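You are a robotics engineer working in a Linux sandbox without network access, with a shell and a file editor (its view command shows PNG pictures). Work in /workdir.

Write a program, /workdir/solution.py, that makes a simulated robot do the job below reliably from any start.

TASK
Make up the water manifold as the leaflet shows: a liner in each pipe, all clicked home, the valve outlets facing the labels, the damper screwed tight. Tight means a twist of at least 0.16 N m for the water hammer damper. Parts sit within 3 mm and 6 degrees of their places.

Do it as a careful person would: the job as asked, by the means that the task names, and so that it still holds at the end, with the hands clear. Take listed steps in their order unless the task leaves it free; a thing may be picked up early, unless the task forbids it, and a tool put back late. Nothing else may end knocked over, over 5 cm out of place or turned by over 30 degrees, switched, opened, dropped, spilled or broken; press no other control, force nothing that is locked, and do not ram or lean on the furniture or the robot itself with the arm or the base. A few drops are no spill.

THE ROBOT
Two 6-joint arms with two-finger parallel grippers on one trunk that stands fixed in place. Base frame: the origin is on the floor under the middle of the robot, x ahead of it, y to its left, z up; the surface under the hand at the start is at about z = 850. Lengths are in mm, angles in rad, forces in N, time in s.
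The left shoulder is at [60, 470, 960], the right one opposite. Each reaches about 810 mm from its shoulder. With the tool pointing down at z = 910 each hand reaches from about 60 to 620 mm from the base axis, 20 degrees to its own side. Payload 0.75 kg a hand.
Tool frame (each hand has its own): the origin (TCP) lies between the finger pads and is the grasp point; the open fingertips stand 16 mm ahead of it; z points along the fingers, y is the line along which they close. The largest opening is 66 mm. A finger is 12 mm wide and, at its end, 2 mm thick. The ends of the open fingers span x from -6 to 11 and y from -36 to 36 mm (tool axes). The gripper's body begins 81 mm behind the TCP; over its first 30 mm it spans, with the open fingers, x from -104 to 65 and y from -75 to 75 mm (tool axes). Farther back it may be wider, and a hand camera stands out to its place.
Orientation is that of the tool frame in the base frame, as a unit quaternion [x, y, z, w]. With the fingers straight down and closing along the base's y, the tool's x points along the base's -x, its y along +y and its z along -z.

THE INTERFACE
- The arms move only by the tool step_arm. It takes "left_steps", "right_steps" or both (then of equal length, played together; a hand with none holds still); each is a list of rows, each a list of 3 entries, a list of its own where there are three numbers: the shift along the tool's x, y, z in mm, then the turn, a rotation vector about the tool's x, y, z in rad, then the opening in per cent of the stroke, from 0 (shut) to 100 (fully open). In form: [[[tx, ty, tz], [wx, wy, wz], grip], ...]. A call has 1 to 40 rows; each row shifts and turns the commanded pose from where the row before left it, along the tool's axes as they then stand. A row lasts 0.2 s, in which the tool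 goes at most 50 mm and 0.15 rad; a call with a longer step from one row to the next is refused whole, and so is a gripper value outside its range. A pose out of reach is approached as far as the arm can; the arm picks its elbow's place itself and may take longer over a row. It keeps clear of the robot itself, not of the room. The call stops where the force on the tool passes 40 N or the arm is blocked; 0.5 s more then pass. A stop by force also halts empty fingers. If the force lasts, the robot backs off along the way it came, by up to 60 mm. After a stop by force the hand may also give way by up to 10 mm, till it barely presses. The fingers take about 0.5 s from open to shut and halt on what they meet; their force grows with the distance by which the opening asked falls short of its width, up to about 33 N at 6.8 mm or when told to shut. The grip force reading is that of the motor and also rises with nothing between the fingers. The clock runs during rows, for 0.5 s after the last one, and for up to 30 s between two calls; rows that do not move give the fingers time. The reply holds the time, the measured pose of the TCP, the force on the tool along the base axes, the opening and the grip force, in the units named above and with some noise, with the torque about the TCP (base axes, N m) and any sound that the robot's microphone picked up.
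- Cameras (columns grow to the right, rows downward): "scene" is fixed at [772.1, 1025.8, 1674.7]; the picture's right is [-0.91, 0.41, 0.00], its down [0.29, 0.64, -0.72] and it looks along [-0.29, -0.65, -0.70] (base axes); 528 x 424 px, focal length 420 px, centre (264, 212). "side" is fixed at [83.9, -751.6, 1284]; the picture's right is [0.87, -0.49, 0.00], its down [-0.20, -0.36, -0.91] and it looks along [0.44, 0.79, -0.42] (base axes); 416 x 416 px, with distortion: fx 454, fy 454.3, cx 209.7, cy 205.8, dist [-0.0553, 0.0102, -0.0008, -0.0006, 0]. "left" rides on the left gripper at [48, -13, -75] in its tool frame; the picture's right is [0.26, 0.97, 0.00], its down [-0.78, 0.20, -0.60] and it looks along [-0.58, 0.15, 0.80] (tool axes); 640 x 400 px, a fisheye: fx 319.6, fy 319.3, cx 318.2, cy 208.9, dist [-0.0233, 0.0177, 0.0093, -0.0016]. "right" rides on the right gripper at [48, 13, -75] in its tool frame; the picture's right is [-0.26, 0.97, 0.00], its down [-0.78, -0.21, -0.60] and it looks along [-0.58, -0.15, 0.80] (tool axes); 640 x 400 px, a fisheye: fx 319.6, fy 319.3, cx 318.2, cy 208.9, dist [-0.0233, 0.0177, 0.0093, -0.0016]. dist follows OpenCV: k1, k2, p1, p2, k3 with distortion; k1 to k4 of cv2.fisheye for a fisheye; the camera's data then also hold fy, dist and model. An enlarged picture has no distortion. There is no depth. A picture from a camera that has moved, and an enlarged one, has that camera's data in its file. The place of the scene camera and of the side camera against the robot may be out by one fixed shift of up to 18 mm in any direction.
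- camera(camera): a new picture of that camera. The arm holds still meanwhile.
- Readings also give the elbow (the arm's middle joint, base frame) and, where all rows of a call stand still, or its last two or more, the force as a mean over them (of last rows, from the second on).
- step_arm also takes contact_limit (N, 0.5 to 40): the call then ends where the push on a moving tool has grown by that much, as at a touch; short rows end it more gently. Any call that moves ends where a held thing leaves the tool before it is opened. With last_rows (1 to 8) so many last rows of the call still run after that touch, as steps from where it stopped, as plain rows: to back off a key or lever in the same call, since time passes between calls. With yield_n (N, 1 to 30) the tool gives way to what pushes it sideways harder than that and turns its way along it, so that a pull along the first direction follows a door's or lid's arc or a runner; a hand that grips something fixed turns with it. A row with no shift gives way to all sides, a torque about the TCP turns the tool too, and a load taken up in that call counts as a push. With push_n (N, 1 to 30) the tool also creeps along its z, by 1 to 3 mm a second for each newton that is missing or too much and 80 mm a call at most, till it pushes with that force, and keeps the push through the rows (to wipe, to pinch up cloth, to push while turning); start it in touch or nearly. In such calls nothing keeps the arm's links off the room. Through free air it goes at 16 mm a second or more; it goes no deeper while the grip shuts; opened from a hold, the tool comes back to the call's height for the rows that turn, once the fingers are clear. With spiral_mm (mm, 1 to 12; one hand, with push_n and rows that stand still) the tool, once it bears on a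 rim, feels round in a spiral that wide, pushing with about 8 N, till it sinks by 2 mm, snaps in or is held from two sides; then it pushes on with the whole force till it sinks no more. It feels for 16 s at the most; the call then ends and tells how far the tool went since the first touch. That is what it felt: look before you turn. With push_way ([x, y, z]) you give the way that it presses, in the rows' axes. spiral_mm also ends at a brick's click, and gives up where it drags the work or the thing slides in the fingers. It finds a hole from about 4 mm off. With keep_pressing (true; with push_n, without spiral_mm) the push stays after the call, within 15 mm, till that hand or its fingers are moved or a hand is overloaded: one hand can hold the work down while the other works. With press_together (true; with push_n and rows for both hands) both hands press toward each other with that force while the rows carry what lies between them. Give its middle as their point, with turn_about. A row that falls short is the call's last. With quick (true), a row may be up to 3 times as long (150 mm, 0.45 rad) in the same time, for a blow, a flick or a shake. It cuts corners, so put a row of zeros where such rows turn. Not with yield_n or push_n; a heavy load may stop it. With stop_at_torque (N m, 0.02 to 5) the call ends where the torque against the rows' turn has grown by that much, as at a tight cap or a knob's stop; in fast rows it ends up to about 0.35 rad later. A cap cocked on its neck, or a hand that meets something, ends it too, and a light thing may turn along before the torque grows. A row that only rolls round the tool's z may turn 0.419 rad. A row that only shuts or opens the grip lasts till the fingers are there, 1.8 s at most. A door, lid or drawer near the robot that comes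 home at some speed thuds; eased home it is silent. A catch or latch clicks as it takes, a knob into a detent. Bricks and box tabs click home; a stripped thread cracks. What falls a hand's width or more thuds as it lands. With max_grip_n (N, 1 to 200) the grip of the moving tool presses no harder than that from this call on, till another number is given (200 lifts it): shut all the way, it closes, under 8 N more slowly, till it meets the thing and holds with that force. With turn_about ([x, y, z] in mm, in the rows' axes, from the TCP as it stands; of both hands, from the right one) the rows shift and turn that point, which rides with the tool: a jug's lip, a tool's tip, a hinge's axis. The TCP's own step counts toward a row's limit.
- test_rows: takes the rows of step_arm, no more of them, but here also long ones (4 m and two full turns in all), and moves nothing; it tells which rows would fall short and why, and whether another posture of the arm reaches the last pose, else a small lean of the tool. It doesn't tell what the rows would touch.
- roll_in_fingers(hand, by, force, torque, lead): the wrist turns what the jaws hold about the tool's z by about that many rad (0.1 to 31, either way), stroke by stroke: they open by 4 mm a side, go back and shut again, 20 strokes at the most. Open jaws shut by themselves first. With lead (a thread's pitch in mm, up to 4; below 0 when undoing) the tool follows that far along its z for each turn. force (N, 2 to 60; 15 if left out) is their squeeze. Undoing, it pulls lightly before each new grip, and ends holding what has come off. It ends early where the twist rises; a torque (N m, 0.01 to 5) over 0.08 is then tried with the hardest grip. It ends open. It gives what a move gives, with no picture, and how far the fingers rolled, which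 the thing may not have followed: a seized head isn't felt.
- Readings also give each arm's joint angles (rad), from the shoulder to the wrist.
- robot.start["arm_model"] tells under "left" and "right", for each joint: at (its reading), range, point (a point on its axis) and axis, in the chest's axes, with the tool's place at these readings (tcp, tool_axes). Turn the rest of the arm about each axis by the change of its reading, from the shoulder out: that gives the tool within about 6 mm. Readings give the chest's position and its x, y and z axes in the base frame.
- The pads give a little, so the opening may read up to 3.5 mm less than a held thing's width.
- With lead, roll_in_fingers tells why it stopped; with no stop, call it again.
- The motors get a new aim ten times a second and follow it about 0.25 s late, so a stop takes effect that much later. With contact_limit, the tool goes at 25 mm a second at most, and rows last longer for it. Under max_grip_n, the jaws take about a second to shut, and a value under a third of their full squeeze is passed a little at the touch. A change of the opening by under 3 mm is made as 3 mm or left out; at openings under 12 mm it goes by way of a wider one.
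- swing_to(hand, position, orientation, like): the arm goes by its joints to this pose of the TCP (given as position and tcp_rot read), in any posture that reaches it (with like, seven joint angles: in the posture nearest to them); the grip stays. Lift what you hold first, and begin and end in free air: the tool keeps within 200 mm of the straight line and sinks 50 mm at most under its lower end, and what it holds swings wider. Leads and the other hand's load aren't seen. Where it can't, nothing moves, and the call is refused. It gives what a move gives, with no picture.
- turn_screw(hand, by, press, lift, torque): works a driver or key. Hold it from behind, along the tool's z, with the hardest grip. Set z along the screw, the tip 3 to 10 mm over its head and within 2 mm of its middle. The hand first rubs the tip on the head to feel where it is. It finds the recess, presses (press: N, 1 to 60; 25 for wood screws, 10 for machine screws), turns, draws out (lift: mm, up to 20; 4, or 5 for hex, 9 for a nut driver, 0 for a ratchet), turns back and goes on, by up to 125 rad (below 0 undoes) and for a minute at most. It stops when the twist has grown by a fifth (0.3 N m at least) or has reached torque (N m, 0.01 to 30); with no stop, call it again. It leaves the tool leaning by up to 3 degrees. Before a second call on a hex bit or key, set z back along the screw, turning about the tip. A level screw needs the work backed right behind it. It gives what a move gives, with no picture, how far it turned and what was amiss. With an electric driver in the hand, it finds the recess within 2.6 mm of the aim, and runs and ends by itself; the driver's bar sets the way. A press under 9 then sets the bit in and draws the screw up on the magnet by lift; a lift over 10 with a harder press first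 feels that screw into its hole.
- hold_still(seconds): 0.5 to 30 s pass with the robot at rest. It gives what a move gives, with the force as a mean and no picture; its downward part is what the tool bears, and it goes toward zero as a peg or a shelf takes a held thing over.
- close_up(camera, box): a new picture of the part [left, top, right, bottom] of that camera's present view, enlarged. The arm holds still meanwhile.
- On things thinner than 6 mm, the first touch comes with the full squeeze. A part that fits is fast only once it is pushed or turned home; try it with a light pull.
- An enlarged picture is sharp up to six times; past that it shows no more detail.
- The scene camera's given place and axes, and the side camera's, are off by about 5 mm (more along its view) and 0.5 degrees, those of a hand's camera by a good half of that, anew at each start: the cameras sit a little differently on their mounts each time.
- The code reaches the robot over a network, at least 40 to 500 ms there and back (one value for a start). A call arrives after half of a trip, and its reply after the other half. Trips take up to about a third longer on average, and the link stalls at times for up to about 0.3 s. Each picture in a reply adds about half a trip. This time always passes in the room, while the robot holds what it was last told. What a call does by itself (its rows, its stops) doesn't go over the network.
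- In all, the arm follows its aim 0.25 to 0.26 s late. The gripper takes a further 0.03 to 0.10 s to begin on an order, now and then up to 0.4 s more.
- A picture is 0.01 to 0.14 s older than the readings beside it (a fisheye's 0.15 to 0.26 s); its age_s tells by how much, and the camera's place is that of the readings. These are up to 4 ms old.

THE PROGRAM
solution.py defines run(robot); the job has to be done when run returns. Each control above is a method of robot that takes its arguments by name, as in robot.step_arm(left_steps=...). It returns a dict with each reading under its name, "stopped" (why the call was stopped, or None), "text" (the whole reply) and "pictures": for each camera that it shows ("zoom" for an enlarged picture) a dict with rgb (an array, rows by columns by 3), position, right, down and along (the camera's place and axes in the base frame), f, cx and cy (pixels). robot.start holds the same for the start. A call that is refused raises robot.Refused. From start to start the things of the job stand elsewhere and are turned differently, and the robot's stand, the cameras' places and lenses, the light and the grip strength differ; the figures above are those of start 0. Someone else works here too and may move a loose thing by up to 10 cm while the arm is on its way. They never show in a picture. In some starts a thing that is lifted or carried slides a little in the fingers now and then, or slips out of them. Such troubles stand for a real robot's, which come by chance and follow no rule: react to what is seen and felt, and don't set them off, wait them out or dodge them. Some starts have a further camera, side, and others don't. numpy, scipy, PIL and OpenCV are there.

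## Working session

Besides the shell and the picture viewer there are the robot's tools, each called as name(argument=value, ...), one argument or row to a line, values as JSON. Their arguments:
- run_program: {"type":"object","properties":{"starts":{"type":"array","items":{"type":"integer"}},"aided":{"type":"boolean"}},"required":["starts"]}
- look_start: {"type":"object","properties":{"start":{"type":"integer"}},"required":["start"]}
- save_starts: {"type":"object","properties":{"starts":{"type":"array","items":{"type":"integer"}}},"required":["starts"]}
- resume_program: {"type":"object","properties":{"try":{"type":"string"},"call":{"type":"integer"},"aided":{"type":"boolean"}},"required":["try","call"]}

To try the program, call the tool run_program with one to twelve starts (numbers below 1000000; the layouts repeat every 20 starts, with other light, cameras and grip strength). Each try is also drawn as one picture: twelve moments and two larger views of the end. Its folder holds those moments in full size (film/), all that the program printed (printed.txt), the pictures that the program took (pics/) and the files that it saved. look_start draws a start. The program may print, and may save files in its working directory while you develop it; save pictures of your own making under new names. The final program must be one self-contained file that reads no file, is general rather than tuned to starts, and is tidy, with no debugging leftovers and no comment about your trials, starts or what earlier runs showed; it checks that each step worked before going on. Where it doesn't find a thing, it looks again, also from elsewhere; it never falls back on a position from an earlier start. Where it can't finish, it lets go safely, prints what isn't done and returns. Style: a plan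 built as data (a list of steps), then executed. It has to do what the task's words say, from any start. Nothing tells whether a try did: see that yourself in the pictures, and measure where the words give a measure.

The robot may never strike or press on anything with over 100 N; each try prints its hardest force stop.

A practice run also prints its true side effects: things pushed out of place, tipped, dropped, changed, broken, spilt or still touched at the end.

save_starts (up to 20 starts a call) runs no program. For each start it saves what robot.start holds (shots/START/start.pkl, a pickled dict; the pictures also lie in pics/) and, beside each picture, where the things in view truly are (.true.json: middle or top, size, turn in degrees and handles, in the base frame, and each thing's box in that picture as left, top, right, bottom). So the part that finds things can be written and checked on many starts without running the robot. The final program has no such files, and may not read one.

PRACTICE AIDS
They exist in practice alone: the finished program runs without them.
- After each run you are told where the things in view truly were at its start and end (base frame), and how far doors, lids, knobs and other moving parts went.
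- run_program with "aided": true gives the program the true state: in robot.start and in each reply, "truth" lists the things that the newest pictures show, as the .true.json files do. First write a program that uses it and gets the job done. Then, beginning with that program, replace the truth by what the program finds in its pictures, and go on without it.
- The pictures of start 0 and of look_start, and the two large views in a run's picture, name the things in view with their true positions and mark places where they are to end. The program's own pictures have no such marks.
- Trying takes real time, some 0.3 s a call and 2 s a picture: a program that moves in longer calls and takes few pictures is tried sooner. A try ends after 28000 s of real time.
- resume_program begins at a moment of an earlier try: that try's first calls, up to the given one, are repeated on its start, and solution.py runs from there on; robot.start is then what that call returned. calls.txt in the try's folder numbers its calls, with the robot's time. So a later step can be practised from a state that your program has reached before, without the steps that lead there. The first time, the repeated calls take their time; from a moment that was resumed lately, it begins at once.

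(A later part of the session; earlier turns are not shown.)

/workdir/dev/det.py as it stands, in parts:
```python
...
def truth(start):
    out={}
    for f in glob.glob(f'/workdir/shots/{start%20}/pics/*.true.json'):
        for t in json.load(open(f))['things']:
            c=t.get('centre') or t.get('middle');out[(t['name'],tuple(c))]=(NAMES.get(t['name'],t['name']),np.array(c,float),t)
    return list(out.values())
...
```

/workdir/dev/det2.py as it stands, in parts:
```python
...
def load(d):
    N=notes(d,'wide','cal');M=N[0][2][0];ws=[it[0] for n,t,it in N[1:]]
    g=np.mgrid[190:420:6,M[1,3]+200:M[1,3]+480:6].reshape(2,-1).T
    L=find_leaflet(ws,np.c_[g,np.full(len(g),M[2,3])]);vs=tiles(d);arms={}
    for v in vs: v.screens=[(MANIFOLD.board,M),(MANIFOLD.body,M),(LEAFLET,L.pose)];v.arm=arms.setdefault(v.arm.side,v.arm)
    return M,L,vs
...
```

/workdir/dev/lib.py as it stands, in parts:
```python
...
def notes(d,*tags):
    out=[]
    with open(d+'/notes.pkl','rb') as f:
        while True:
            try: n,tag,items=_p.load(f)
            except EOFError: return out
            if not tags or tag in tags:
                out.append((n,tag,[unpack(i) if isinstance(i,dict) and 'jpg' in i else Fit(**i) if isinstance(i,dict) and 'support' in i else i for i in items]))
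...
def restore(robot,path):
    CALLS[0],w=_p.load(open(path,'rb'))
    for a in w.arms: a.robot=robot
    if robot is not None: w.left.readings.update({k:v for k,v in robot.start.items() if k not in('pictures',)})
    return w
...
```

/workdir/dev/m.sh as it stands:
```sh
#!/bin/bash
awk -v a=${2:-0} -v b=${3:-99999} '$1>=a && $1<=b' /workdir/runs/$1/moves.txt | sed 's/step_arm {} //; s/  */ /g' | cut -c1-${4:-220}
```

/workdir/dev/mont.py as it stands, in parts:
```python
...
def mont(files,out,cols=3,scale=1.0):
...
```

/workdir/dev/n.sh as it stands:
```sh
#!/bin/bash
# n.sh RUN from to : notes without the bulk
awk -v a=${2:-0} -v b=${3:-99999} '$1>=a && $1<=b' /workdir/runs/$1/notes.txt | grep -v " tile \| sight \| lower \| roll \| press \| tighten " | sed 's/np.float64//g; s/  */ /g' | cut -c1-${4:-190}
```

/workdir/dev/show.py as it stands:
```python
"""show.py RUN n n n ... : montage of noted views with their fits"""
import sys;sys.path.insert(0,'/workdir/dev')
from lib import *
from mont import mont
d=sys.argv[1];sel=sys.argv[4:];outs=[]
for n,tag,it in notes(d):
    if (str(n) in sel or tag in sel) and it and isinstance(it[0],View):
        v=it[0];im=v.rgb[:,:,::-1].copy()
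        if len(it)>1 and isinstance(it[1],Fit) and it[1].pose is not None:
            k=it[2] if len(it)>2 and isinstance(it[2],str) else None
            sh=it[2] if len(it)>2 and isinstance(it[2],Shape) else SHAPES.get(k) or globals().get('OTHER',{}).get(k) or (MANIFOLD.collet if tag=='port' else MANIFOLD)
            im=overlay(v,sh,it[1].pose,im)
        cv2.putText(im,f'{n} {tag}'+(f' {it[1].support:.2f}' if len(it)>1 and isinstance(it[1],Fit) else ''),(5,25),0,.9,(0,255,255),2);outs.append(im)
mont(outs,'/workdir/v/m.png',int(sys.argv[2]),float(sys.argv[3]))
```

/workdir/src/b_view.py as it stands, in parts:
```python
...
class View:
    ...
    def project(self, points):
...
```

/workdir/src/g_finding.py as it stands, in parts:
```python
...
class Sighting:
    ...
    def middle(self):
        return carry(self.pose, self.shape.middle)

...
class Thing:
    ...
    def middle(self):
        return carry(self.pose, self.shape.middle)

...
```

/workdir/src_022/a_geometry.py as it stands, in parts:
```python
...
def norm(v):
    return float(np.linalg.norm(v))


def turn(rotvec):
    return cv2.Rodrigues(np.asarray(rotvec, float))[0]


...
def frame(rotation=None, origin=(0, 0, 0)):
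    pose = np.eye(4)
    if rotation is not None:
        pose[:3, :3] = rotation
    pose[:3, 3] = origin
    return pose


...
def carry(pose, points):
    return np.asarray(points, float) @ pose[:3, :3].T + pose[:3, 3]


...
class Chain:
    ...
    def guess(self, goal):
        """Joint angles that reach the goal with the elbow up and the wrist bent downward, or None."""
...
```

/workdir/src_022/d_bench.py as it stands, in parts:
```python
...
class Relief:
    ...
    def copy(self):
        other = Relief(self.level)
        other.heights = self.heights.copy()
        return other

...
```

```bash
cd /workdir; ls runs/023_start2 runs/023_start2/film | head -40; ls shots/2 shots/2/pics; cat shots/2/pics/*scene*.true.json | head -c 3000; cat dev/det.py dev/mont.py
```

```text
runs/023_start2:
calls.txt
cp_0.pkl
cp_1.pkl
cp_2.pkl
cp_3.pkl
cp_4.pkl
film
film.png
moves.txt
notes.pkl
notes.txt
pics
printed.txt
solution.py

runs/023_start2/film:
00_0s.png
01_27s.png
02_57s.png
03_85s.png
04_107s.png
05_163s.png
06_202s.png
07_252s.png
08_316s.png
09_411s.png
10_508s.png
11_626s.png
shots/2:
pics
start.pkl

shots/2/pics:
000_left.json
000_left.png
000_left.true.json
000_right.json
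000_right.png
000_right.true.json
000_scene.json
000_scene.png
000_scene.true.json
000_side.json
000_side.png
000_side.true.json
{"time_s": 0.0, "things": [{"name": "brass manifold", "centre": [365.0, 204.0, 887.0], "size": [330.0, 96.0, 75.0], "yaw": -87.0, "tilt": 0, "foot_top_z": [850.0, 925.0], "box": [237, 101, 325, 196]}, {"name": "pipe liner", "centre": [466.0, 215.0, 863.0], "size": [14.0, 14.0, 27.0], "yaw": 64.0, "tilt": 0, "foot_top_z": [850.0, 877.0], "box": [246, 132, 251, 143]}, {"name": "pipe liner", "centre": [462.0, 267.0, 863.0], "size": [14.0, 14.0, 27.0], "yaw": 113.0, "tilt": 0, "foot_top_z": [850.0, 877.0], "box": [237, 144, 242, 154]}, {"name": "pipe liner", "centre": [309.0, 532.0, 863.0], "size": [14.0, 14.0, 27.0], "yaw": 42.0, "tilt": 0, "foot_top_z": [850.0, 877.0], "box": [231, 232, 237, 244]}, {"name": "pipe liner", "centre": [277.0, 154.0, 863.0], "size": [14.0, 14.0, 27.0], "yaw": -20.0, "tilt": 0, "foot_top_z": [850.0, 877.0], "box": [320, 142, 326, 153]}, {"name": "short pipe", "centre": [430.0, 475.0, 898.0], "size": [15.0, 15.0, 84.0], "yaw": -97.0, "tilt": 0, "foot_top_z": [856.0, 940.0], "box": [197, 176, 206, 201]}, {"name": "appliance valve", "centre": [410.0, -154.0, 862.0], "size": [25.0, 42.0, 62.0], "yaw": -14.0, "tilt": 90, "foot_top_z": [848.0, 876.0], "box": [319, 75, 335, 89]}, {"name": "blue handwheel", "centre": [340.0, -129.0, 861.0], "size": [34.0, 34.0, 23.0], "yaw": 72.0, "tilt": 0, "foot_top_z": [850.0, 873.0]}, {"name": "long pipe", "centre": [474.0, 470.0, 920.0], "size": [15.0, 15.0, 128.0], "yaw": -97.0, "tilt": 0, "foot_top_z": [856.0, 984.0], "box": [180, 153, 192, 190]}, {"name": "appliance valve", "centre": [344.0, -23.0, 862.0], "size": [25.0, 42.0, 62.0], "yaw": -48.0, "tilt": 90, "foot_top_z": [848.0, 876.0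], "box": [317, 101, 339, 115]}, {"name": "green handwheel", "centre": [424.0, -229.0, 861.0], "size": [34.0, 34.0, 23.0], "yaw": 20.0, "tilt": 0, "foot_top_z": [850.0, 873.0], "box": [327, 63, 338, 73]}, {"name": "short pipe", "centre": [386.0, 481.0, 898.0], "size": [15.0, 15.0, 84.0], "yaw": -97.0, "tilt": 0, "foot_top_z": [856.0, 940.0], "box": [212, 184, 221, 209]}, {"name": "appliance valve", "centre": [413.0, -79.0, 862.0], "size": [25.0, 42.0, 62.0], "yaw": -20.0, "tilt": 90, "foot_top_z": [848.0, 876.0], "box": [306, 85, 325, 100]}, {"name": "yellow handwheel", "centre": [320.0, -313.0, 861.0], "size": [34.0, 34.0, 23.0], "yaw": -59.0, "tilt": 0, "foot_top_z": [850.0, 873.0]}, {"name": "pipe stub", "centre": [340.0, 398.0, 857.0], "size": [15.0, 15.0, 58.0], "yaw": -99.0, "tilt": 90, "foot_top_z": [847.0, 868.0], "box": [243, 190, 265, 206]}, {"name": "stop end", "centre": [456.0, 26.0, 862.0], "size": [25.0, 25.0, 32.0], "yaw": 178.0, "tilt": 88, "foot_top_z": [849.0, 875.0], "box": [279, 99, 292, 110]}]}import sys,json,glob,time,pickle;sys.path.insert(0,'/workdir/dev')
from lib import *
from mont import mont
NAMES={'pipe liner':'liner','appliance valve':'valve','blue handwheel':'blue wheel','green handwheel':'green wheel','yellow handwheel':'yellow wheel'}
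def truth(start):
    out={}
    for f in glob.glob(f'/workdir/shots/{start%20}/pics/*.true.json'):
        for t in json.load(open(f))['things']:
            c=t.get('centre') or t.get('middle');out[(t['name'],tuple(c))]=(NAMES.get(t['name'],t['name']),np.array(c,float),t)
    return list(out.values())
def tiles(d):
    vs=[it[0] for n,t,it in notes(d,'tile')]
    for side in('left','right'):
        w=wood_tone([v for v in vs if v.arm.side==side])
        for v in vs:
            if v.arm.side==side: v.arm.wood=w
    return vs
if __name__=='__main__':
    d=sys.argv[1];st=int(d.split('start')[1]);T=truth(st);vs=tiles(d);ims=[];good={};bad=[]
    t0=time.time()
    for i,v in enumerate(vs):
        ss=sight_parts(v,list(RESTS),850.5);im=v.rgb[:,:,::-1].copy()
        for s in sorted(ss,key=lambda s:s.quality):
            m=[j for j,t in enumerate(T) if t[0]==s.kind and norm(t[1][:2]-s.middle[:2])<16]
            txt=f'{i}:{s.colour:.2f}*{s.support:.2f}/{angle(s.pose[:3,2],Z)/DEG:.0f}'
            if m: good.setdefault(m[0],[]).append(txt)
            else: bad.append((s.quality,s.kind,txt,s.middle.round()))
            overlay(v,SHAPES[s.kind],s.pose,im,(0,255,0) if m else (255,0,255))
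            cv2.putText(im,f'{s.kind[:7]} {s.quality:.2f}',tuple(int(x) for x in v.project(s.middle)+(10,np.random.uniform(-25,25))),0,.6,(0,120,0) if m else (255,0,255),2)
        ims.append(im)
    print('time',time.time()-t0)
    for j,t in enumerate(T): print(t[0],t[1],good.get(j))
    for b in sorted(bad,key=lambda b:-b[0])[:14]: print('  other %.2f'%b[0],*b[1:])
    mont(ims,'/workdir/v/m.png',4,.62)
import sys,cv2,numpy as np,os
def mont(files,out,cols=3,scale=1.0):
    ims=[]
    for f in files:
        i=cv2.imread(f) if isinstance(f,str) else f
        if scale!=1: i=cv2.resize(i,None,fx=scale,fy=scale,interpolation=cv2.INTER_AREA if scale<1 else cv2.INTER_CUBIC)
        if isinstance(f,str): cv2.putText(i,os.path.basename(f)[:-4],(3,14),0,.5,(0,255,255),1)
        ims.append(i)
    h=max(i.shape[0] for i in ims);w=max(i.shape[1] for i in ims)
    o=np.zeros((-(-len(ims)//cols)*h,cols*w,3),np.uint8)
    for k,i in enumerate(ims): o[k//cols*h:k//cols*h+i.shape[0],k%cols*w:k%cols*w+i.shape[1]]=i
    cv2.imwrite(out,o)
if __name__=='__main__':
    mont(sys.argv[3:],'/workdir/v/m.png',int(sys.argv[1]),float(sys.argv[2]))
```

View /workdir/start0/pics/000_scene.png

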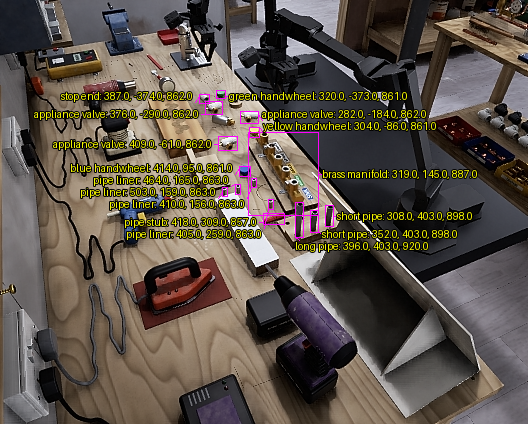

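```bash
cd /workdir; cat > dev/lay.py <<'E'
import sys;sys.path.insert(0,'/workdir/dev')
from det import *
for s in range(20):
    if s==4: continue
    T=truth(s);P=[t for t in T if t[0] in('short pipe','long pipe')]
    m=[t for t in T if 'manif' in t[0]][0]
    L=[t for t in P if t[0]=='long pipe']
    if not L: print(s,'no long');continue
    yaw=L[0][2]['yaw'];R=turn(Z*yaw*DEG);o=L[0][1]
    rel=lambda t:tuple(((t[1]-o)@R)[:2].round().astype(int).tolist())
    print(s,'M',m[1][:2],m[2]['yaw'],'long',o[:2],yaw,'short',[rel(t) for t in P if t[0]=='short pipe'],'near',[(t[0][:6],rel(t),t[2]['foot_top_z'][0],t[2]['tilt']) for t in T if t[0] in('liner','pipe stub') and norm(np.array(rel(t)))<150])
E
python3 dev/lay.py | sed 's/  */ /g'
```

```text
0 M [319. 145.] -95.0 long [396. 403.] -90.0 short [(0, -44), (0, -88)] near [('liner', (144, 9), 850.0, 0), ('pipe s', (94, 22), 850.0, 90)]
1 M [335. 180.] -90.0 long [380. 453.] -88.0 short [(-1, -44), (-1, -88)] near [('liner', (79, 58), 850.0, 0)]
2 M [365. 204.] -87.0 long [474. 470.] -97.0 short [(0, -44), (0, -89)] near []
3 M [435. 232.] -89.0 long [492. 489.] -94.0 short [(0, -44), (0, -88)] near [('liner', (40, 53), 850.0, 0), ('pipe s', (-24, 47), 850.0, 90)]
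5 M [350. 144.] -89.0 long [396. 403.] -90.0 short [(0, -44), (0, -88)] near [('liner', (135, 41), 850.0, 0), ('liner', (43, 45), 850.0, 0), ('pipe s', (-36, -139), 850.0, 90)]
6 M [335. 230.] -90.0 long [396. 503.] -90.0 short [(0, -44), (0, -88)] near [('pipe s', (44, 48), 850.0, 90)]
7 M [335. 130.] -90.0 long [417. 413.] -80.0 short [(0, -44), (0, -87)] near [('liner', (107, -11), 845.0, 85)]
8 M [335. 80.] -90.0 long [391. 355.] -97.0 short [(-1, -44), (-1, -89)] near [('liner', (79, -55), 850.0, 0), ('liner', (-10, 51), 850.0, 0), ('liner', (115, 45), 850.0, 0)]
9 M [335. 130.] -90.0 long [396. 403.] -90.0 short [(0, -44), (0, -88)] near [('liner', (-30, -43), 850.0, 0), ('pipe s', (57, 43), 849.0, 90)]
10 M [335. 130.] -90.0 long [388. 407.] -90.0 short [(1, -44), (1, -88)] near []
11 M [335. 80.] -90.0 long [388. 362.] -86.0 short [(1, -44), (1, -88)] near [('liner', (95, -47), 845.0, 85), ('pipe s', (134, 13), 850.0, 90)]
12 M [385. 130.] -90.0 long [465. 405.] -91.0 short [(0, -44), (1, -88)] near [('liner', (57, -88), 856.0, 0)]
13 M [335. 80.] -90.0 long [377. 356.] -86.0 short [(0, -44), (0, -88)] near [('liner', (146, 28), 850.0, 0)]
14 M [378. 182.] -88.0 long [391. 455.] -89.0 short [(0, -44), (0, -88)] near [('liner', (72, 54), 850.0, 0), ('liner', (40, 58), 850.0, 0), ('liner', (56, 0), 856.0, 0), ('pipe s', (1, -132), 856.0, 0)]
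15 M [335. 280.] -90.0 long [392. 561.] -90.0 short [(0, -44), (0, -88)] near []
16 M [385. 230.] -90.0 long [446. 503.] -90.0 short [(0, -44), (0, -88)] near [('liner', (96, 54), 850.0, 0), ('pipe s', (0, -132), 856.0, 0)]
17 M [385. 130.] -90.0 long [463. 390.] -91.0 short [(0, -44), (0, -88)] near []
18 M [335. 80.] -90.0 long [384. 341.] -93.0 short [(0, -44), (1, -88)] near [('liner', (56, 60), 850.0, 0), ('liner', (-38, -23), 850.0, 0), ('liner', (16, 61), 850.0, 0)]
19 M [385. 180.] -90.0 long [432. 448.] -95.0 short [(1, -43), (1, -87)] near [('liner', (56, -43), 856.0, 0)]
```

```bash
cd /workdir; dev/n.sh 023_start2 0 9999 150 | head -70
```

```text
1 spot view fit 0.91/596
45 leaflet fit 0.65/573 [313.65 550.39 850.06] view
46 things liner 0.91 [462. 262. 864.] 1; liner 0.89 [313. 529. 870.] 1; liner 0.89 [276. 152. 864.] 0; liner 0.88 [467. 209. 864.] 0; yellow wheel 0.8
47 STEP damper on the damper port 121.20 cp 0 call 99
48 hold damper [ 484.53 -123.24 866.27] right side 180.00 0.00 36 3.62
49 inspect view fit 0.80/229 damper [-0.12 -0.15 -0.44 2.2 -1.91 -0.39]
50 second view fit 0.69/455 damper [-0.31 -0.47 0.29 1.16 -1.21 -0.46]
51 TROUBLE damper on the damper port the right hand was stopped
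52 hold damper [ 484.78 -124.08 862.24] right side 180.00 0.00 36 5.75
53 inspect view fit 0.81/228 damper [ 0.4 0.6 -0.17 -1.09 1.26 0.12]
54 second view fit 0.78/451 damper [-0.36 -0.36 -0.32 0.88 -0.69 -0.3 ]
55 TROUBLE damper on the damper port the right hand was stopped
56 hold damper [ 484.42 -124.31 862.62] right side 180.00 0.00 36 7.75
57 inspect view fit 0.78/228 damper [ 0.14 0.14 -0.15 -3.31 3.25 1.8 ]
58 second view fit 0.61/454 damper [-2.04 -2.95 0.2 4.9 -3.33 -1.25]
59 TROUBLE damper on the damper port the right hand was stopped
60 hold damper [ 483.71 -123.92 863.84] right side 180.00 0.00 36 9.75
61 inspect view fit 0.80/235 damper [ 1.96 2.68 0.69 -2.19 0.83 -0.13]
62 second view fit 0.63/459 damper [-0.8 -1.16 0.02 2.54 -1.48 -0.47]
63 TROUBLE damper on the damper port the right hand was stopped
64 hold damper [ 483.89 -124.56 861.74] right side 180.00 0.00 36 11.76
65 inspect view fit 0.77/231 damper [ 0.71 0.78 -0.76 -3.58 2.22 1.57]
66 second view fit 0.59/460 damper [-0.06 -0.81 0.23 2.82 -1.21 -1.03]
67 TROUBLE damper on the damper port the right hand was stopped
68 hold damper [ 484.01 -124.1 862.71] right side 180.00 0.00 36 13.76
69 inspect view fit 0.76/231 damper [ 0.09 0.77 -0.21 -2.29 1.2 0.82]
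70 second view fit 0.78/452 damper [ 0.13 0.63 -0.11 0.62 -0.51 -0.53]
71 TROUBLE damper on the damper port the right hand was stopped
72 hold damper [ 484.03 -123.85 863.55] right side 180.00 0.00 36 15.75
73 inspect view fit 0.78/230 damper [-0.11 -0.56 0.09 -0.94 0.58 0.78]
74 second view fit 0.76/455 damper [-0.01 0.3 -0.19 1.45 -1.02 -0.84]
75 take damper 28.40 32.70 [-4.5, -0.5, 2.9]
76 seat view fit 0.45/177 damper [-104.25 38.82 -104.16 -28.36 -2.01 3.43] [-6.6 2.89 -4.05] [ 1. -0.01 0.05]
77 meeting 4 453 4.76 ((330, -70, 1010), 110, 60, 90)
78 seat view fit 0.77/175 damper [-72.71 63.96 -76.96 -34.96 0.87 -0.62] [-3.85 -0.07 3.13] [ 1. -0.01 -0.01]
79 taker view fit 0.90/150 damper [ 0.81 0.09 0.13 1.53 1.5 -0.05]
80 taker view fit 0.86/310 damper [ 0.25 0.45 20.78 -0.49 0.17 0.25]
81 take damper 31.00 32.60 [-1.1, 3.7, 2.2]
82 seat view fit 0.96/131 damper [-177.5 29.59 0.33 2.07 -1.45 68.88] [ 0.56 0.41 -0.52] [-0.01 -0.01 -1. ]
83 yaw 90.00 -0.53
84 seat view fit 0.93/134 damper [176.85 -30.65 -0.51 2.62 -1.04 68.36] [ 1.4 0.09 -0.51] [-0.01 -0. -1. ]
85 target view fit 0.80/104 [ 0.03 0.03 0. -0.56 -0.1 1.03]
125 base view fit 0.91/337 [-0.15 0.06 -0.22 -0.7 -1.36 -0.08]
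126 fitted view fit 0.96/175 damper [ 0.2 0.12 33.22 -0.42 0.3 0.49] [0.96, 0.96, 0.63, 0.5] True
127 STEP long pipe on the washer port 362.40 cp 1 call 276
128 hold long pipe [478.99 463.3 919.97] left top 330.00 0.00 113 0.12
129 inspect view fit 0.76/269 long pipe [ 0.72 1.71 -1.4 -5.65 1.66 -0.02]
130 second view fit 0.65/537 long pipe [ 0.13 0.3 -0.25 -0.61 0.31 -0.09]
131 take long pipe 13.00 33.00 [-3.0, 0.9, 0.2]
132 seat view fit 0.93/292 long pipe [ -43.47 -173.03 -0.39 2.94 -0.49 119.53] [-4.55 2.26 -0.8 ] [ 0.02 -0.02 -1. ]
133 yaw 0.00 0.10
134 seat view fit 0.89/295 long pipe [ 43.27 173.31 -1.29 -1.61 1.78 118.73] [-0.27 -1.03 -0.48] [ 0.02 -0.02 -1. ]
135 target view fit 0.86/69 [ 0.04 -0.11 -0. 0.89 0.28 0.21]
157 base view fit 0.89/409 [-0.27 0.19 0.12 0.59 -0.52 -0.21]
158 fitted view fit 0.98/292 long pipe [-0.01 0.04 0.01 -0.31 0.1 0.47] [0.98, 0.98, 0.98, 0.7] True
159 STEP short pipe on the sink port 407.40 cp 2 call 323
160 hold short pipe [435.31 469.25 897.97] left top 315.00 0.00 69 0.33
161 inspect view fit 0.82/181 short pipe [-0.27 0.74 -0.22 -3.29 1.02 -0.26]
162 second view fit 0.79/362 short pipe [ 0.39 0.59 -0.58 -0.63 0.4 -0.92]
163 take short pipe 13.70 33.20 [-4.0, 0.0, 2.3]
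164 seat view fit 0.92/222 short pipe [ -67.27 -165.69 -0.97 2.31 -1.2 75.8 ] [-1.25 1.08 -1.37] [ 0.01 -0. -1. ]
165 yaw 285.00 0.20
166 seat view fit 0.93/222 short pipe [ 67.52 166.33 0.02 1.06 -0.12 74.43] [ 0.06 0.32 -0.84] [ 0.01 -0. -1. ]
167 target view fit 0.83/69 [-0.06 -0.07 -0. 0.27 1.1 0.07]
190 base view fit 0.88/405 [-0.33 0.3 0.08 1.09 0.12 0.96]
191 fitted view fit 0.98/203 short pipe [ 0.05 0.27 0. -0.12 -0.04 0.3 ] [0.98, 0.98, 0.56, 0.55] True
192 STEP short pipe on the dishes port 452.10 cp 3 call 367
193 hold short pipe [390.9 476.46 897.97] left top 210.00 0.00 69 0.43
194 inspect view fit 0.84/182 short pipe [ 0.22 -0.22 0.18 -4.26 0.61 -0.02]
195 second view fit 0.58/362 short pipe [-0.64 1.97 -1.07 -3.48 -1.46 -2.4 ]
```

```bash
cd /workdir; cat > dev/rack.py <<'E'
import sys;sys.path.insert(0,'/workdir/dev')
from det import *
ims=[]
for d in sys.argv[1:]:
    st=int(d.split('start')[1]);T=truth(st);L=[t for t in T if t[0]=='long pipe'][0]
    shop=restore(None,d+'/cp_0.pkl') if glob.glob(d+'/cp_0.pkl') else None
    vs=[it[0] for n,t,it in notes(d,'tile')]
    o=L[1].copy();o[2]=850
    if shop is not None:
        o[:2]=[t for t in shop.things if t.kind=='long pipe'][0].middle[:2]
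    P=frame(turn(Z*L[2]['yaw']*DEG),o)
    c=carry(P,(20,-60,10))
    vs.sort(key=lambda v:norm(v.project(c)-v.size/2)/norm(v.size))
    for v in vs[:2]:
        u,w=np.meshgrid(np.arange(110,-70,-.5),np.arange(80,-220,-.5),indexing='ij')
        pts=carry(P,np.stack([u,w,0*u+18],-1).reshape(-1,3))
        px=v.project(pts).reshape(u.shape+(2,)).astype(np.float32)
        im=cv2.remap(v.rgb[:,:,::-1],px,None,cv2.INTER_CUBIC)
        for x in range(-60,110,20): cv2.putText(im,str(x),(0,int((110-x)*2)+4),0,.35,(0,255,255));cv2.line(im,(22,int((110-x)*2)),(30,int((110-x)*2)),(0,255,255))
        for y in range(-200,80,20): cv2.putText(im,str(y),(int((80-y)*2)-10,20),0,.35,(0,255,255));cv2.line(im,(int((80-y)*2),0),(int((80-y)*2),8),(0,255,255))
        ims.append(im)
mont(ims,'/workdir/v/m.png',2,1.2)
E
python3 dev/rack.py runs/023_start2 runs/023_start9 runs/023_start5
```

```text
(no output)
```

View /workdir/v/m.png

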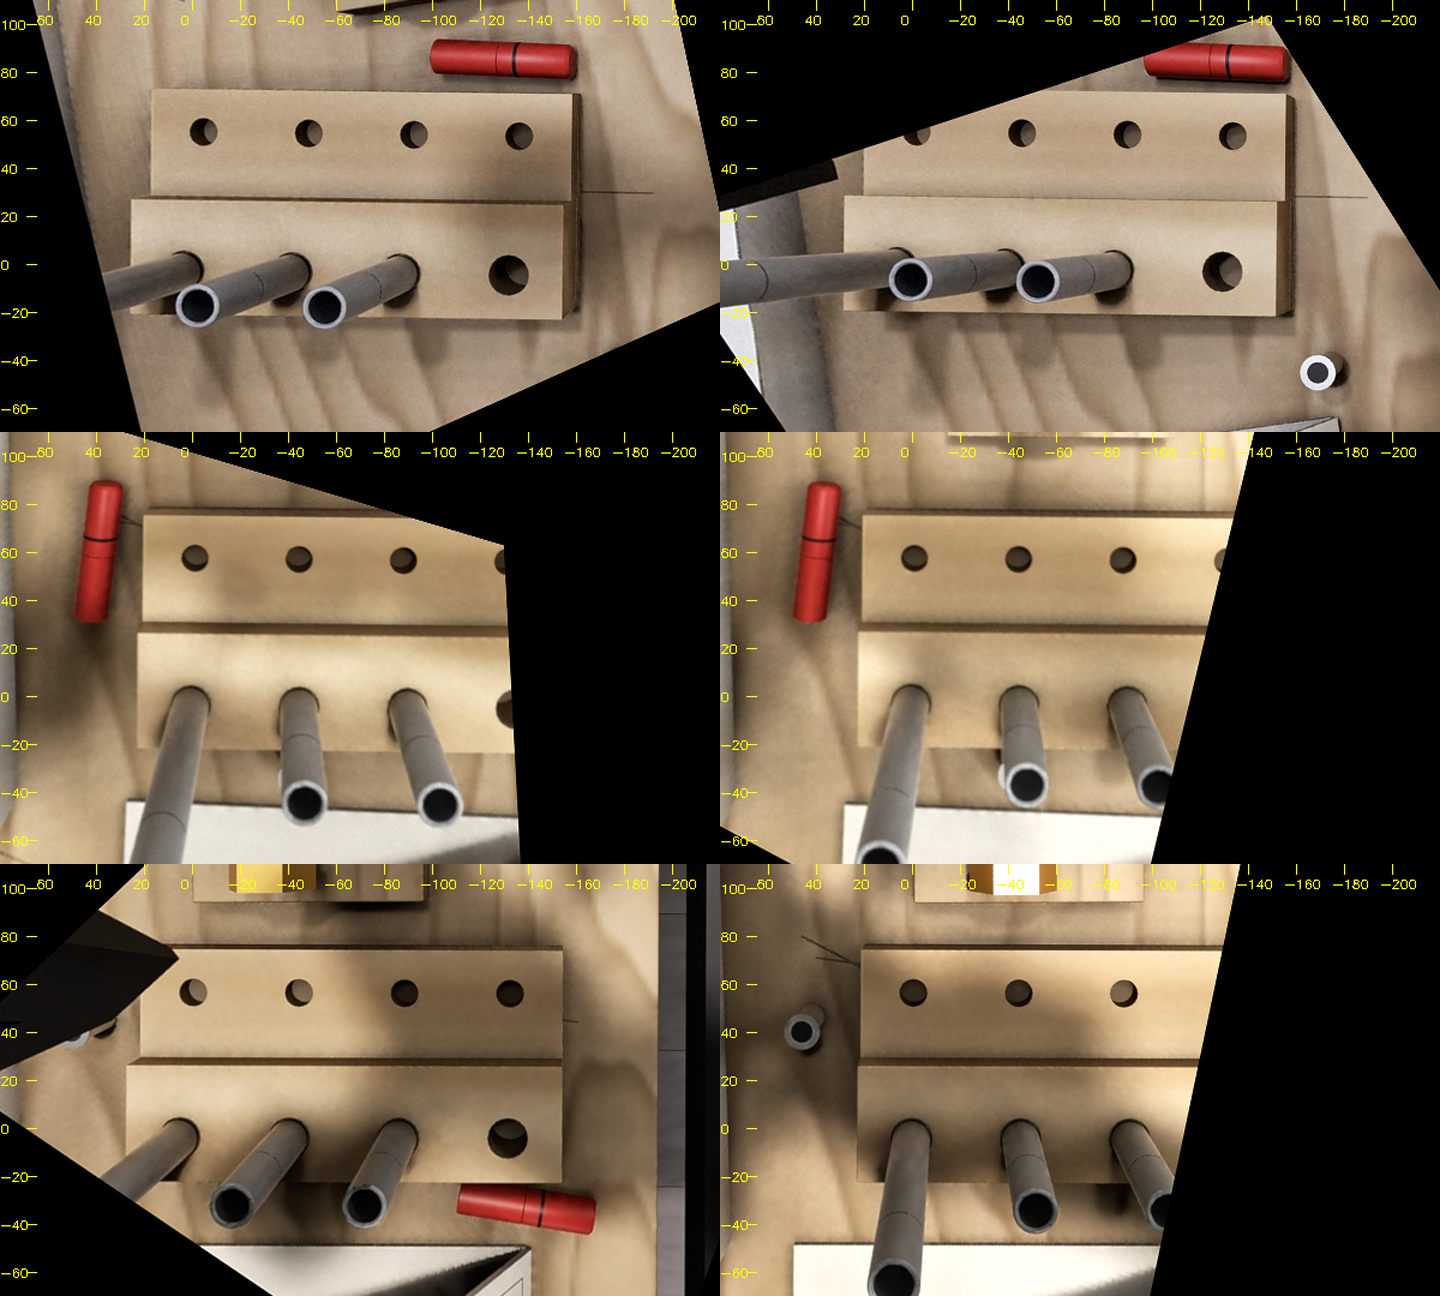

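```bash
cd /workdir; cat > dev/reach.py <<'E'
import sys;sys.path.insert(0,'/workdir/dev')
from det import *
shop=restore(None,'runs/023_start9/cp_0.pkl')
print(np.c_[shop.left.chain.low,shop.left.chain.high].T, shop.left.chain.points)
for s in range(20):
    if s==4: continue
    m=[t for t in truth(s) if 'manif' in t[0]][0];M=frame(turn(Z*(m[2]['yaw']+90)*DEG),(0,0,0));M[:3,3]=np.r_[m[1][:2],850]+M[:3,:3]@vec(8,0,0)
    out=[]
    for port,z in(('damper',75+62+25),('spare',111+25+25),('dishes',137+61+25+10),('washer',181+61+25+10)):
        for arm in shop.arms[:1+(port=='damper')]:
            q=arm.chain.guess(frame(DOWN,carry(M,(0,PORTS[port]*60,z))))
            out.append(f"{port[:2]}{arm.side[0]} "+('----  ----' if q is None else f'{q[2]:.2f} {q[4]:.2f} '))
    print(s,m[1][:2],*out)
E
python3 dev/reach.py; grep -n "STOP" runs/023_start2/moves.txt | head -4 | cut -c1-300; head -c 1500 runs/023_start2/calls.txt | tail -c 600
```

```text
[[-3.05 -1.82  0.03 -3.05 -1.83 -3.05]
 [ 3.05  1.22  3.11  3.05  2.2   3.05]] [[  59.9  470.   912.2]
 [  59.9  470.   960.2]
 [ 124.   358.  1237.5]
 [ 222.7  185.8 1261.6]
 [ 272.    99.6 1273.7]
 [ 271.   100.9 1169. ]]
0 [319. 145.] dal 0.87 1.69  dar ----  ---- spl 1.21 1.55  dil 1.20 1.72  wal 1.22 1.82 
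1 [335. 180.] dal 0.99 1.64  dar ----  ---- spl 1.30 1.52  dil 1.29 1.69  wal 1.29 1.81 
2 [365. 204.] dal 0.98 1.64  dar ----  ---- spl 1.28 1.53  dil 1.26 1.70  wal 1.26 1.81 
3 [435. 232.] dal 0.75 1.74  dar ----  ---- spl 1.09 1.60  dil 1.03 1.77  wal 0.99 1.89 
5 [350. 144.] dal 0.60 1.80  dar ----  ---- spl 1.07 1.60  dil 1.09 1.75  wal 1.13 1.84 
6 [335. 230.] dal 1.26 1.54  dar ----  ---- spl 1.49 1.46  dil 1.44 1.66  wal 1.41 1.78 
7 [335. 130.] dal 0.56 1.82  dar ----  ---- spl 1.06 1.61  dil 1.08 1.75  wal 1.13 1.84 
8 [335.  80.] dal ----  ---- dar 0.86 1.69  spl 0.69 1.76  dil 0.78 1.86  wal 0.90 1.92 
9 [335. 130.] dal 0.56 1.82  dar ----  ---- spl 1.06 1.61  dil 1.08 1.75  wal 1.13 1.84 
10 [335. 130.] dal 0.56 1.82  dar ----  ---- spl 1.06 1.61  dil 1.08 1.75  wal 1.13 1.84 
11 [335.  80.] dal ----  ---- dar 0.86 1.69  spl 0.69 1.76  dil 0.78 1.86  wal 0.90 1.92 
12 [385. 130.] dal ----  ---- dar ----  ---- spl 0.81 1.71  dil 0.84 1.84  wal 0.90 1.92 
13 [335.  80.] dal ----  ---- dar 0.86 1.69  spl 0.69 1.76  dil 0.78 1.86  wal 0.90 1.92 
14 [378. 182.] dal 0.76 1.73  dar ----  ---- spl 1.14 1.58  dil 1.13 1.74  wal 1.14 1.84 
15 [335. 280.] dal 1.46 1.47  dar ----  ---- spl 1.65 1.42  dil 1.57 1.64  wal 1.50 1.78 
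16 [385. 230.] dal 1.05 1.61  dar ----  ---- spl 1.31 1.52  dil 1.26 1.70  wal 1.23 1.82 
17 [385. 130.] dal ----  ---- dar ----  ---- spl 0.81 1.71  dil 0.84 1.84  wal 0.90 1.92 
18 [335.  80.] dal ----  ---- dar 0.86 1.69  spl 0.69 1.76  dil 0.78 1.86  wal 0.90 1.92 
19 [385. 180.] dal 0.72 1.75  dar ----  ---- spl 1.11 1.59  dil 1.09 1.75  wal 1.09 1.85 
58:108 right step_arm {} 5 t 161.2 [ 487.37 -128.04  905.21] F [-4.5, -2.8, 1.6] op 47.5 0.0 STOP stopped in row 3 (right hand): the force on the tool passed its limit at 45 N (the readings are from after the stop); the commanded pose is now the measured one stopped in row 3 (right hand): the force 
66:118 right step_arm {} 1 t 171.6 [ 484.77 -126.99  892.77] F [-7.0, -4.6, -0.1] op 47.5 0.0 STOP stopped in row 1 (right hand): the force on the tool passed its limit at 46 N (the readings are from after the stop); the commanded pose is now the measured one stopped in row 1 (right hand): the force
73:127 right step_arm {} 1 t 180.8 [ 482.88 -126.2   887.66] F [-4.6, -2.7, 0.6] op 47.5 0.1 STOP stopped in row 1 (right hand): the force on the tool passed its limit at 44 N (the readings are from after the stop); the commanded pose is now the measured one stopped in row 1 (right hand): the force 
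80:136 right step_arm {} 1 t 190.0 [ 483.81 -126.41  886.62] F [6.1, 5.3, 3.9] op 47.5 0.0 STOP stopped in row 1 (right hand): the force on the tool passed its limit at 40 N (the readings are from after the stop); the commanded pose is now the measured one stopped in row 1 (right hand): the force on
 s step_arm
50 76.7 s close_up
51 78.2 s step_arm
52 78.2 s close_up
53 80.0 s step_arm
54 80.0 s close_up
55 81.5 s step_arm
56 81.6 s close_up
57 83.3 s step_arm
58 83.4 s close_up
59 85.3 s step_arm
60 85.4 s close_up
61 85.5 s camera
62 87.2 s step_arm
63 87.3 s close_up
64 87.4 s camera
65 89.1 s step_arm
66 89.2 s close_up
67 90.9 s step_arm
68 91.0 s close_up
69 92.9 s step_arm
70 93.0 s close_up
71 94.7 s step_arm
72 94.7 s close_up
73 96.6 s step_arm
74 96.7 s close_up
75 99.1 s step_arm
76 101.8 s step_arm
77 101.8 s close_up
78 103.4 s step_arm
79 103.5 s close_up
80 105.2 s step_ar
```

save_starts(
  starts=[32,37,28,24],
)

```text
shots/32: start.pkl, pics/000_scene.true.json, pics/000_right.true.json, pics/000_left.true.json, pics/000_side.true.json
shots/37: start.pkl, pics/000_scene.true.json, pics/000_right.true.json, pics/000_left.true.json, pics/000_side.true.json
shots/28: start.pkl, pics/000_scene.true.json, pics/000_right.true.json, pics/000_left.true.json, pics/000_side.true.json
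shots/24: start.pkl, pics/000_scene.true.json, pics/000_right.true.json, pics/000_left.true.json, pics/000_side.true.json
```

```bash
cd /workdir; cat > dev/lay2.py <<'E'
import sys,json,glob,pickle
for s in sys.argv[1:]:
    out={}
    for f in glob.glob(f'/workdir/shots/{s}/pics/*.true.json'):
        for t in json.load(open(f))['things']: out[tuple(t['centre'])]=t
    if not out: print(s,'none');continue
    st=pickle.load(open(f'/workdir/shots/{s}/start.pkl','rb'))
    print(s,st['chest position'],' '.join(f"{t['name'].split()[-1][:5]}({c[0]:.0f},{c[1]:.0f})" for c,t in sorted(out.items(),key=lambda e:e[0][1])))
E
python3 dev/lay2.py 12 32 17 37 8 28 24; python3 dev/mont.py 2 1.3 shots/12/pics/000_scene.png shots/17/pics/000_scene.png shots/12/pics/000_left.png shots/17/pics/000_left.png
```

```text
12 [0.0, -0.2, 960.1] valve(403,-382) end(468,-142) handw(307,-73) valve(472,-17) liner(294,17) valve(469,55) handw(477,125) manif(385,130) liner(312,215) handw(483,223) stub(308,295) liner(376,350) pipe(465,405) pipe(421,406) pipe(377,406) liner(285,407)
32 [0.0, -0.0, 959.9] valve(403,-382) end(468,-142) handw(307,-73) valve(472,-17) liner(294,17) valve(469,55) handw(477,125) manif(385,130) liner(312,215) handw(483,223) stub(308,295) liner(376,350) pipe(465,405) pipe(421,406) pipe(377,406) liner(285,407)
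17 [-0.0, 0.0, 960.1] handw(335,-425) end(396,-263) handw(334,-219) valve(442,-180) valve(333,-144) handw(418,-105) stub(485,76) manif(385,130) liner(501,170) valve(300,193) liner(470,212) liner(625,321) liner(280,339) pipe(463,390) pipe(419,391) pipe(375,392)
37 [0.1, -0.0, 960.0] handw(335,-425) end(396,-263) handw(334,-219) valve(442,-180) valve(333,-144) handw(418,-105) stub(484,76) manif(385,130) liner(501,170) valve(300,193) liner(470,212) liner(625,321) liner(280,339) pipe(463,390) pipe(419,391) pipe(375,392)
8 [-0.2, -0.1, 960.0] end(420,-305) valve(353,-269) handw(269,-253) valve(304,-169) valve(390,-164) handw(424,-81) handw(426,-12) manif(335,80) stub(436,150) liner(229,216) liner(422,235) liner(327,283) pipe(391,355) liner(443,359) pipe(347,361) pipe(303,367)
28 [0.1, 0.1, 959.8] end(420,-305) valve(353,-269) handw(269,-253) valve(304,-169) valve(390,-164) handw(424,-81) handw(426,-12) manif(335,80) stub(436,150) liner(229,216) liner(422,235) liner(327,283) pipe(391,355) liner(443,359) pipe(347,361) pipe(303,367)
24 [0.0, -0.0, 959.9] valve(514,-294) valve(436,-191) end(498,-176) handw(364,-92) valve(461,-92) handw(520,-92) handw(435,-24) liner(359,64) liner(517,83) liner(506,120) manif(435,180) liner(341,222) stub(522,342) pipe(452,453) pipe(496,453) pipe(408,453)
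```

View /workdir/v/m.png

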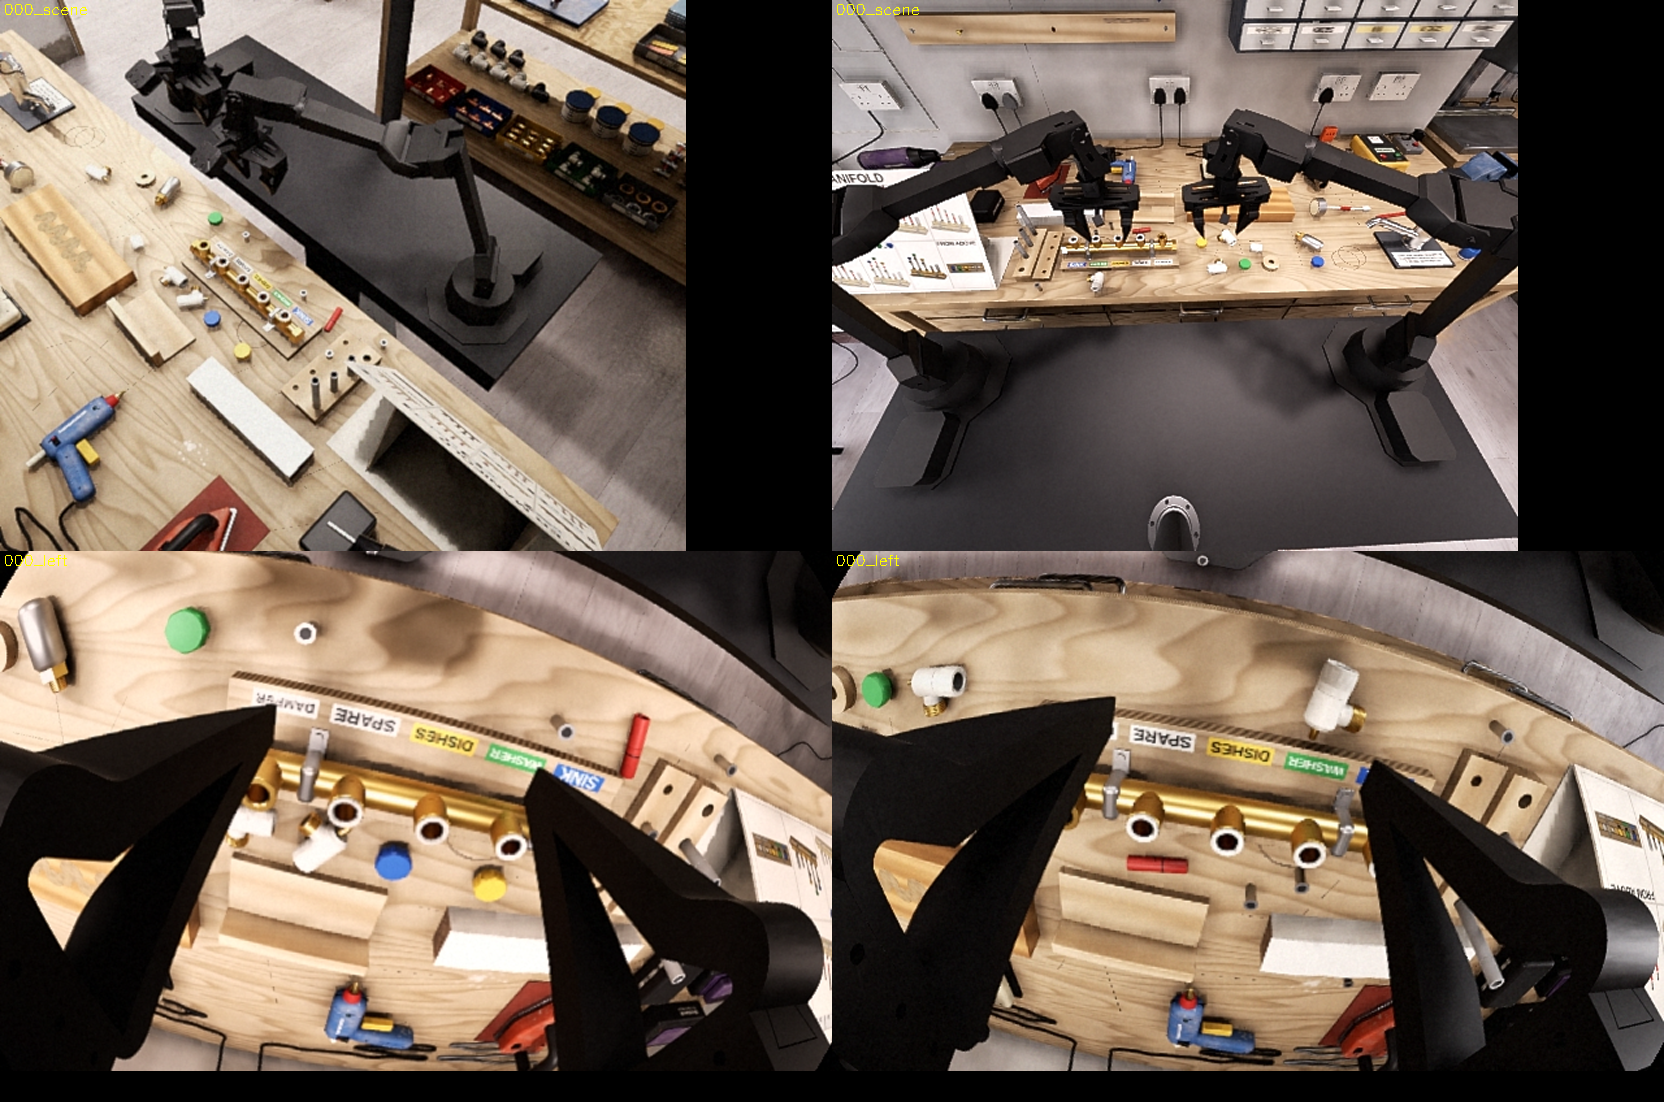

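```bash
cd /workdir; dev/n.sh 023_start5 0 9999 170 | grep -n -A12 "STEP liner on the spare"; grep -n "op 0\.[0-9] \|op 1\.[0-9] " runs/023_start5/moves.txt | cut -c1-120 | tail -8
```

```text
128:347 STEP liner on the spare port 997.40 cp 8 call 602
129-348 hold liner [422.49 198.74 866.99] left top 45.00 0.00 26 2.55
130-349 flip view fit 0.22/123 liner
131-350 inspect view fit 0.20/149 liner [ 0.09 -0.57 -0.32 -8.38 3.69 -0.04]
132-351 TROUBLE liner on the spare port the liner is not where it was seen
133-354 confirm liner [411.14 136.98 855.69] [(0.6012363206108622), (0.5615399238494336), (0.4718132382646315)] [array([411.47, 137.07, 857.65])]
134-355 hold liner [411.47 137.07 857.65] left side 180.00 8.00 1 30.79
135-356 flip view fit 0.90/122 liner
136-357 inspect view fit 0.90/122 liner [176.61 -0.03 -13.72 2.16 0.96 26.8 ]
137-358 hold liner [411.67 136.71 857.57] left side 180.00 -16.00 5 39.38
138-359 flip view fit 0.63/125 liner
139-360 inspect view fit 0.92/191 liner [ 0.55 -1.01 -0.03 -0.17 0.43 1.13]
140-361 TROUBLE liner on the spare port the left hand was stopped
228:294 left step_arm {} 1 t 517.4 [ 355.04  199.9  1047.86] F [5.0, -5.4, 9.6] op 0.0 26.0  
229:295 left step_arm {} 1 t 518.6 [ 354.83  200.21 1047.75] F [1.5, -1.2, 9.4] op 0.0 25.8  
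230:296 left step_arm {} 1 t 519.8 [ 354.43  201.5  1047.58] F [3.8, -3.2, 14.8] op 0.0 26.3  
231:297 left step_arm {} 1 t 521.0 [ 354.42  201.7  1047.38] F [2.6, -1.8, 19.4] op 0.0 25.8  
232:298 left step_arm {} 1 t 522.1 [ 354.44  200.71 1046.46] F [4.9, -4.8, 25.5] op 0.0 25.9  heard: snap
233:299 left step_arm {} 1 t 523.4 [ 353.55  201.32 1048.47] F [-2.8, 2.3, -2.8] op 0.0 25.9  
234:300 left step_arm {} 4 t 525.2 [ 353.09  202.48 1085.16] F [-4.8, 3.8, -4.6] op 0.0 25.6  
430:536 left step_arm {} 1 t 897.9 [422.35 200.84 885.99] F [-0.4, -0.4, 1.2] op 0.0 25.2  
```

```bash
cd /workdir; dev/n.sh 023_start5 300 320 170 | head -14; dev/m.sh 023_start5 526 538 150
```

```text
300 hold liner [423.43 199.84 864.84] left top 45.00 0.00 26 0.51
301 flip view fit 0.43/124 liner
302 inspect view fit 0.86/150 liner [ 0.76 -0.61 -0.35 -0.91 -0.98 1.97]
303 second view fit 0.44/312 liner [ 0.34 -0.45 -0.2 0.18 0.11 0.16]
304 take liner 0.00 25.20 [-0.4, -0.4, 1.2]
305 TROUBLE liner on the washer port the jaws did not get the liner
306 hold liner [436.59 357.72 864.84] left top 345.00 0.00 26 0.63
307 flip view fit 0.49/124 liner
308 inspect view fit 0.95/148 liner [-0.44 -0.21 -0.35 -1.45 -0.26 2.28]
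309 second view fit 0.89/315 liner [-0.03 0.11 -0.01 0.36 0.08 -1.8 ]
310 take liner 12.90 32.90 [-4.7, 1.6, -0.2]
311 seat view fit 0.87/101 liner [ 22.37 177.68 -0.12 0.13 -0.86 32.2 ] [-0.22 -0.43 -0.45] [ 0.02 0.03 -1. ]
312 yaw 0.00 0.13
313 seat view fit 0.89/101 liner [ 22.38 177.51 2.89 -0.09 -1.29 31.75] [ 0.36 -0.09 0.54] [ 0.02 0.03 -1. ]
526 left 2 t 884.8 [422.81 198.69 959.18] F [1.2, -0.6, 3.4] op 30.0 0.1 
527 left 4 t 886.5 [422.47 200.14 909.33] F [0.5, -0.5, 3.1] op 30.0 0.0 
528 left 1 t 887.7 [422.25 201.86 907.65] F [-7.0, 4.8, -0.5] op 30.0 0.1 
529 left 1 t 889.0 [423.16 202.13 908.65] F [-4.8, 4.1, -0.7] op 30.0 0.0 
530 left 1 t 890.2 [423.88 200.25 910.13] F [-2.2, 2.3, -1.6] op 30.0 0.0 
532 left 4 t 893.0 [427.04 196.15 897.26] F [0.7, 0.2, 2.7] op 30.0 0.2 
533 left 1 t 894.1 [424.07 197.75 887.14] F [1.4, -1.8, 3.4] op 30.0 0.0 
534 left 1 t 895.3 [423.22 198.52 886.47] F [1.2, -0.6, 1.4] op 30.0 0.0 
535 left 1 t 896.6 [422.56 200.55 886.19] F [-0.9, 0.5, 1.0] op 30.0 0.0 
536 left 1 t 897.9 [422.35 200.84 885.99] F [-0.4, -0.4, 1.2] op 0.0 25.2 
537 left 1 t 899.3 [422.14 200.94 885.8 ] F [-0.3, 0.3, 1.9] op 30.0 0.0 
538 left 14 t 904.3 [437.3 357.07 958.41] F [8.4, -3.1, 0.5] op 30.0 0.1 
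```

```bash
cd /workdir; python3 dev/show.py runs/023_start5 3 0.8 302 303 309
```

```text
(no output)
```

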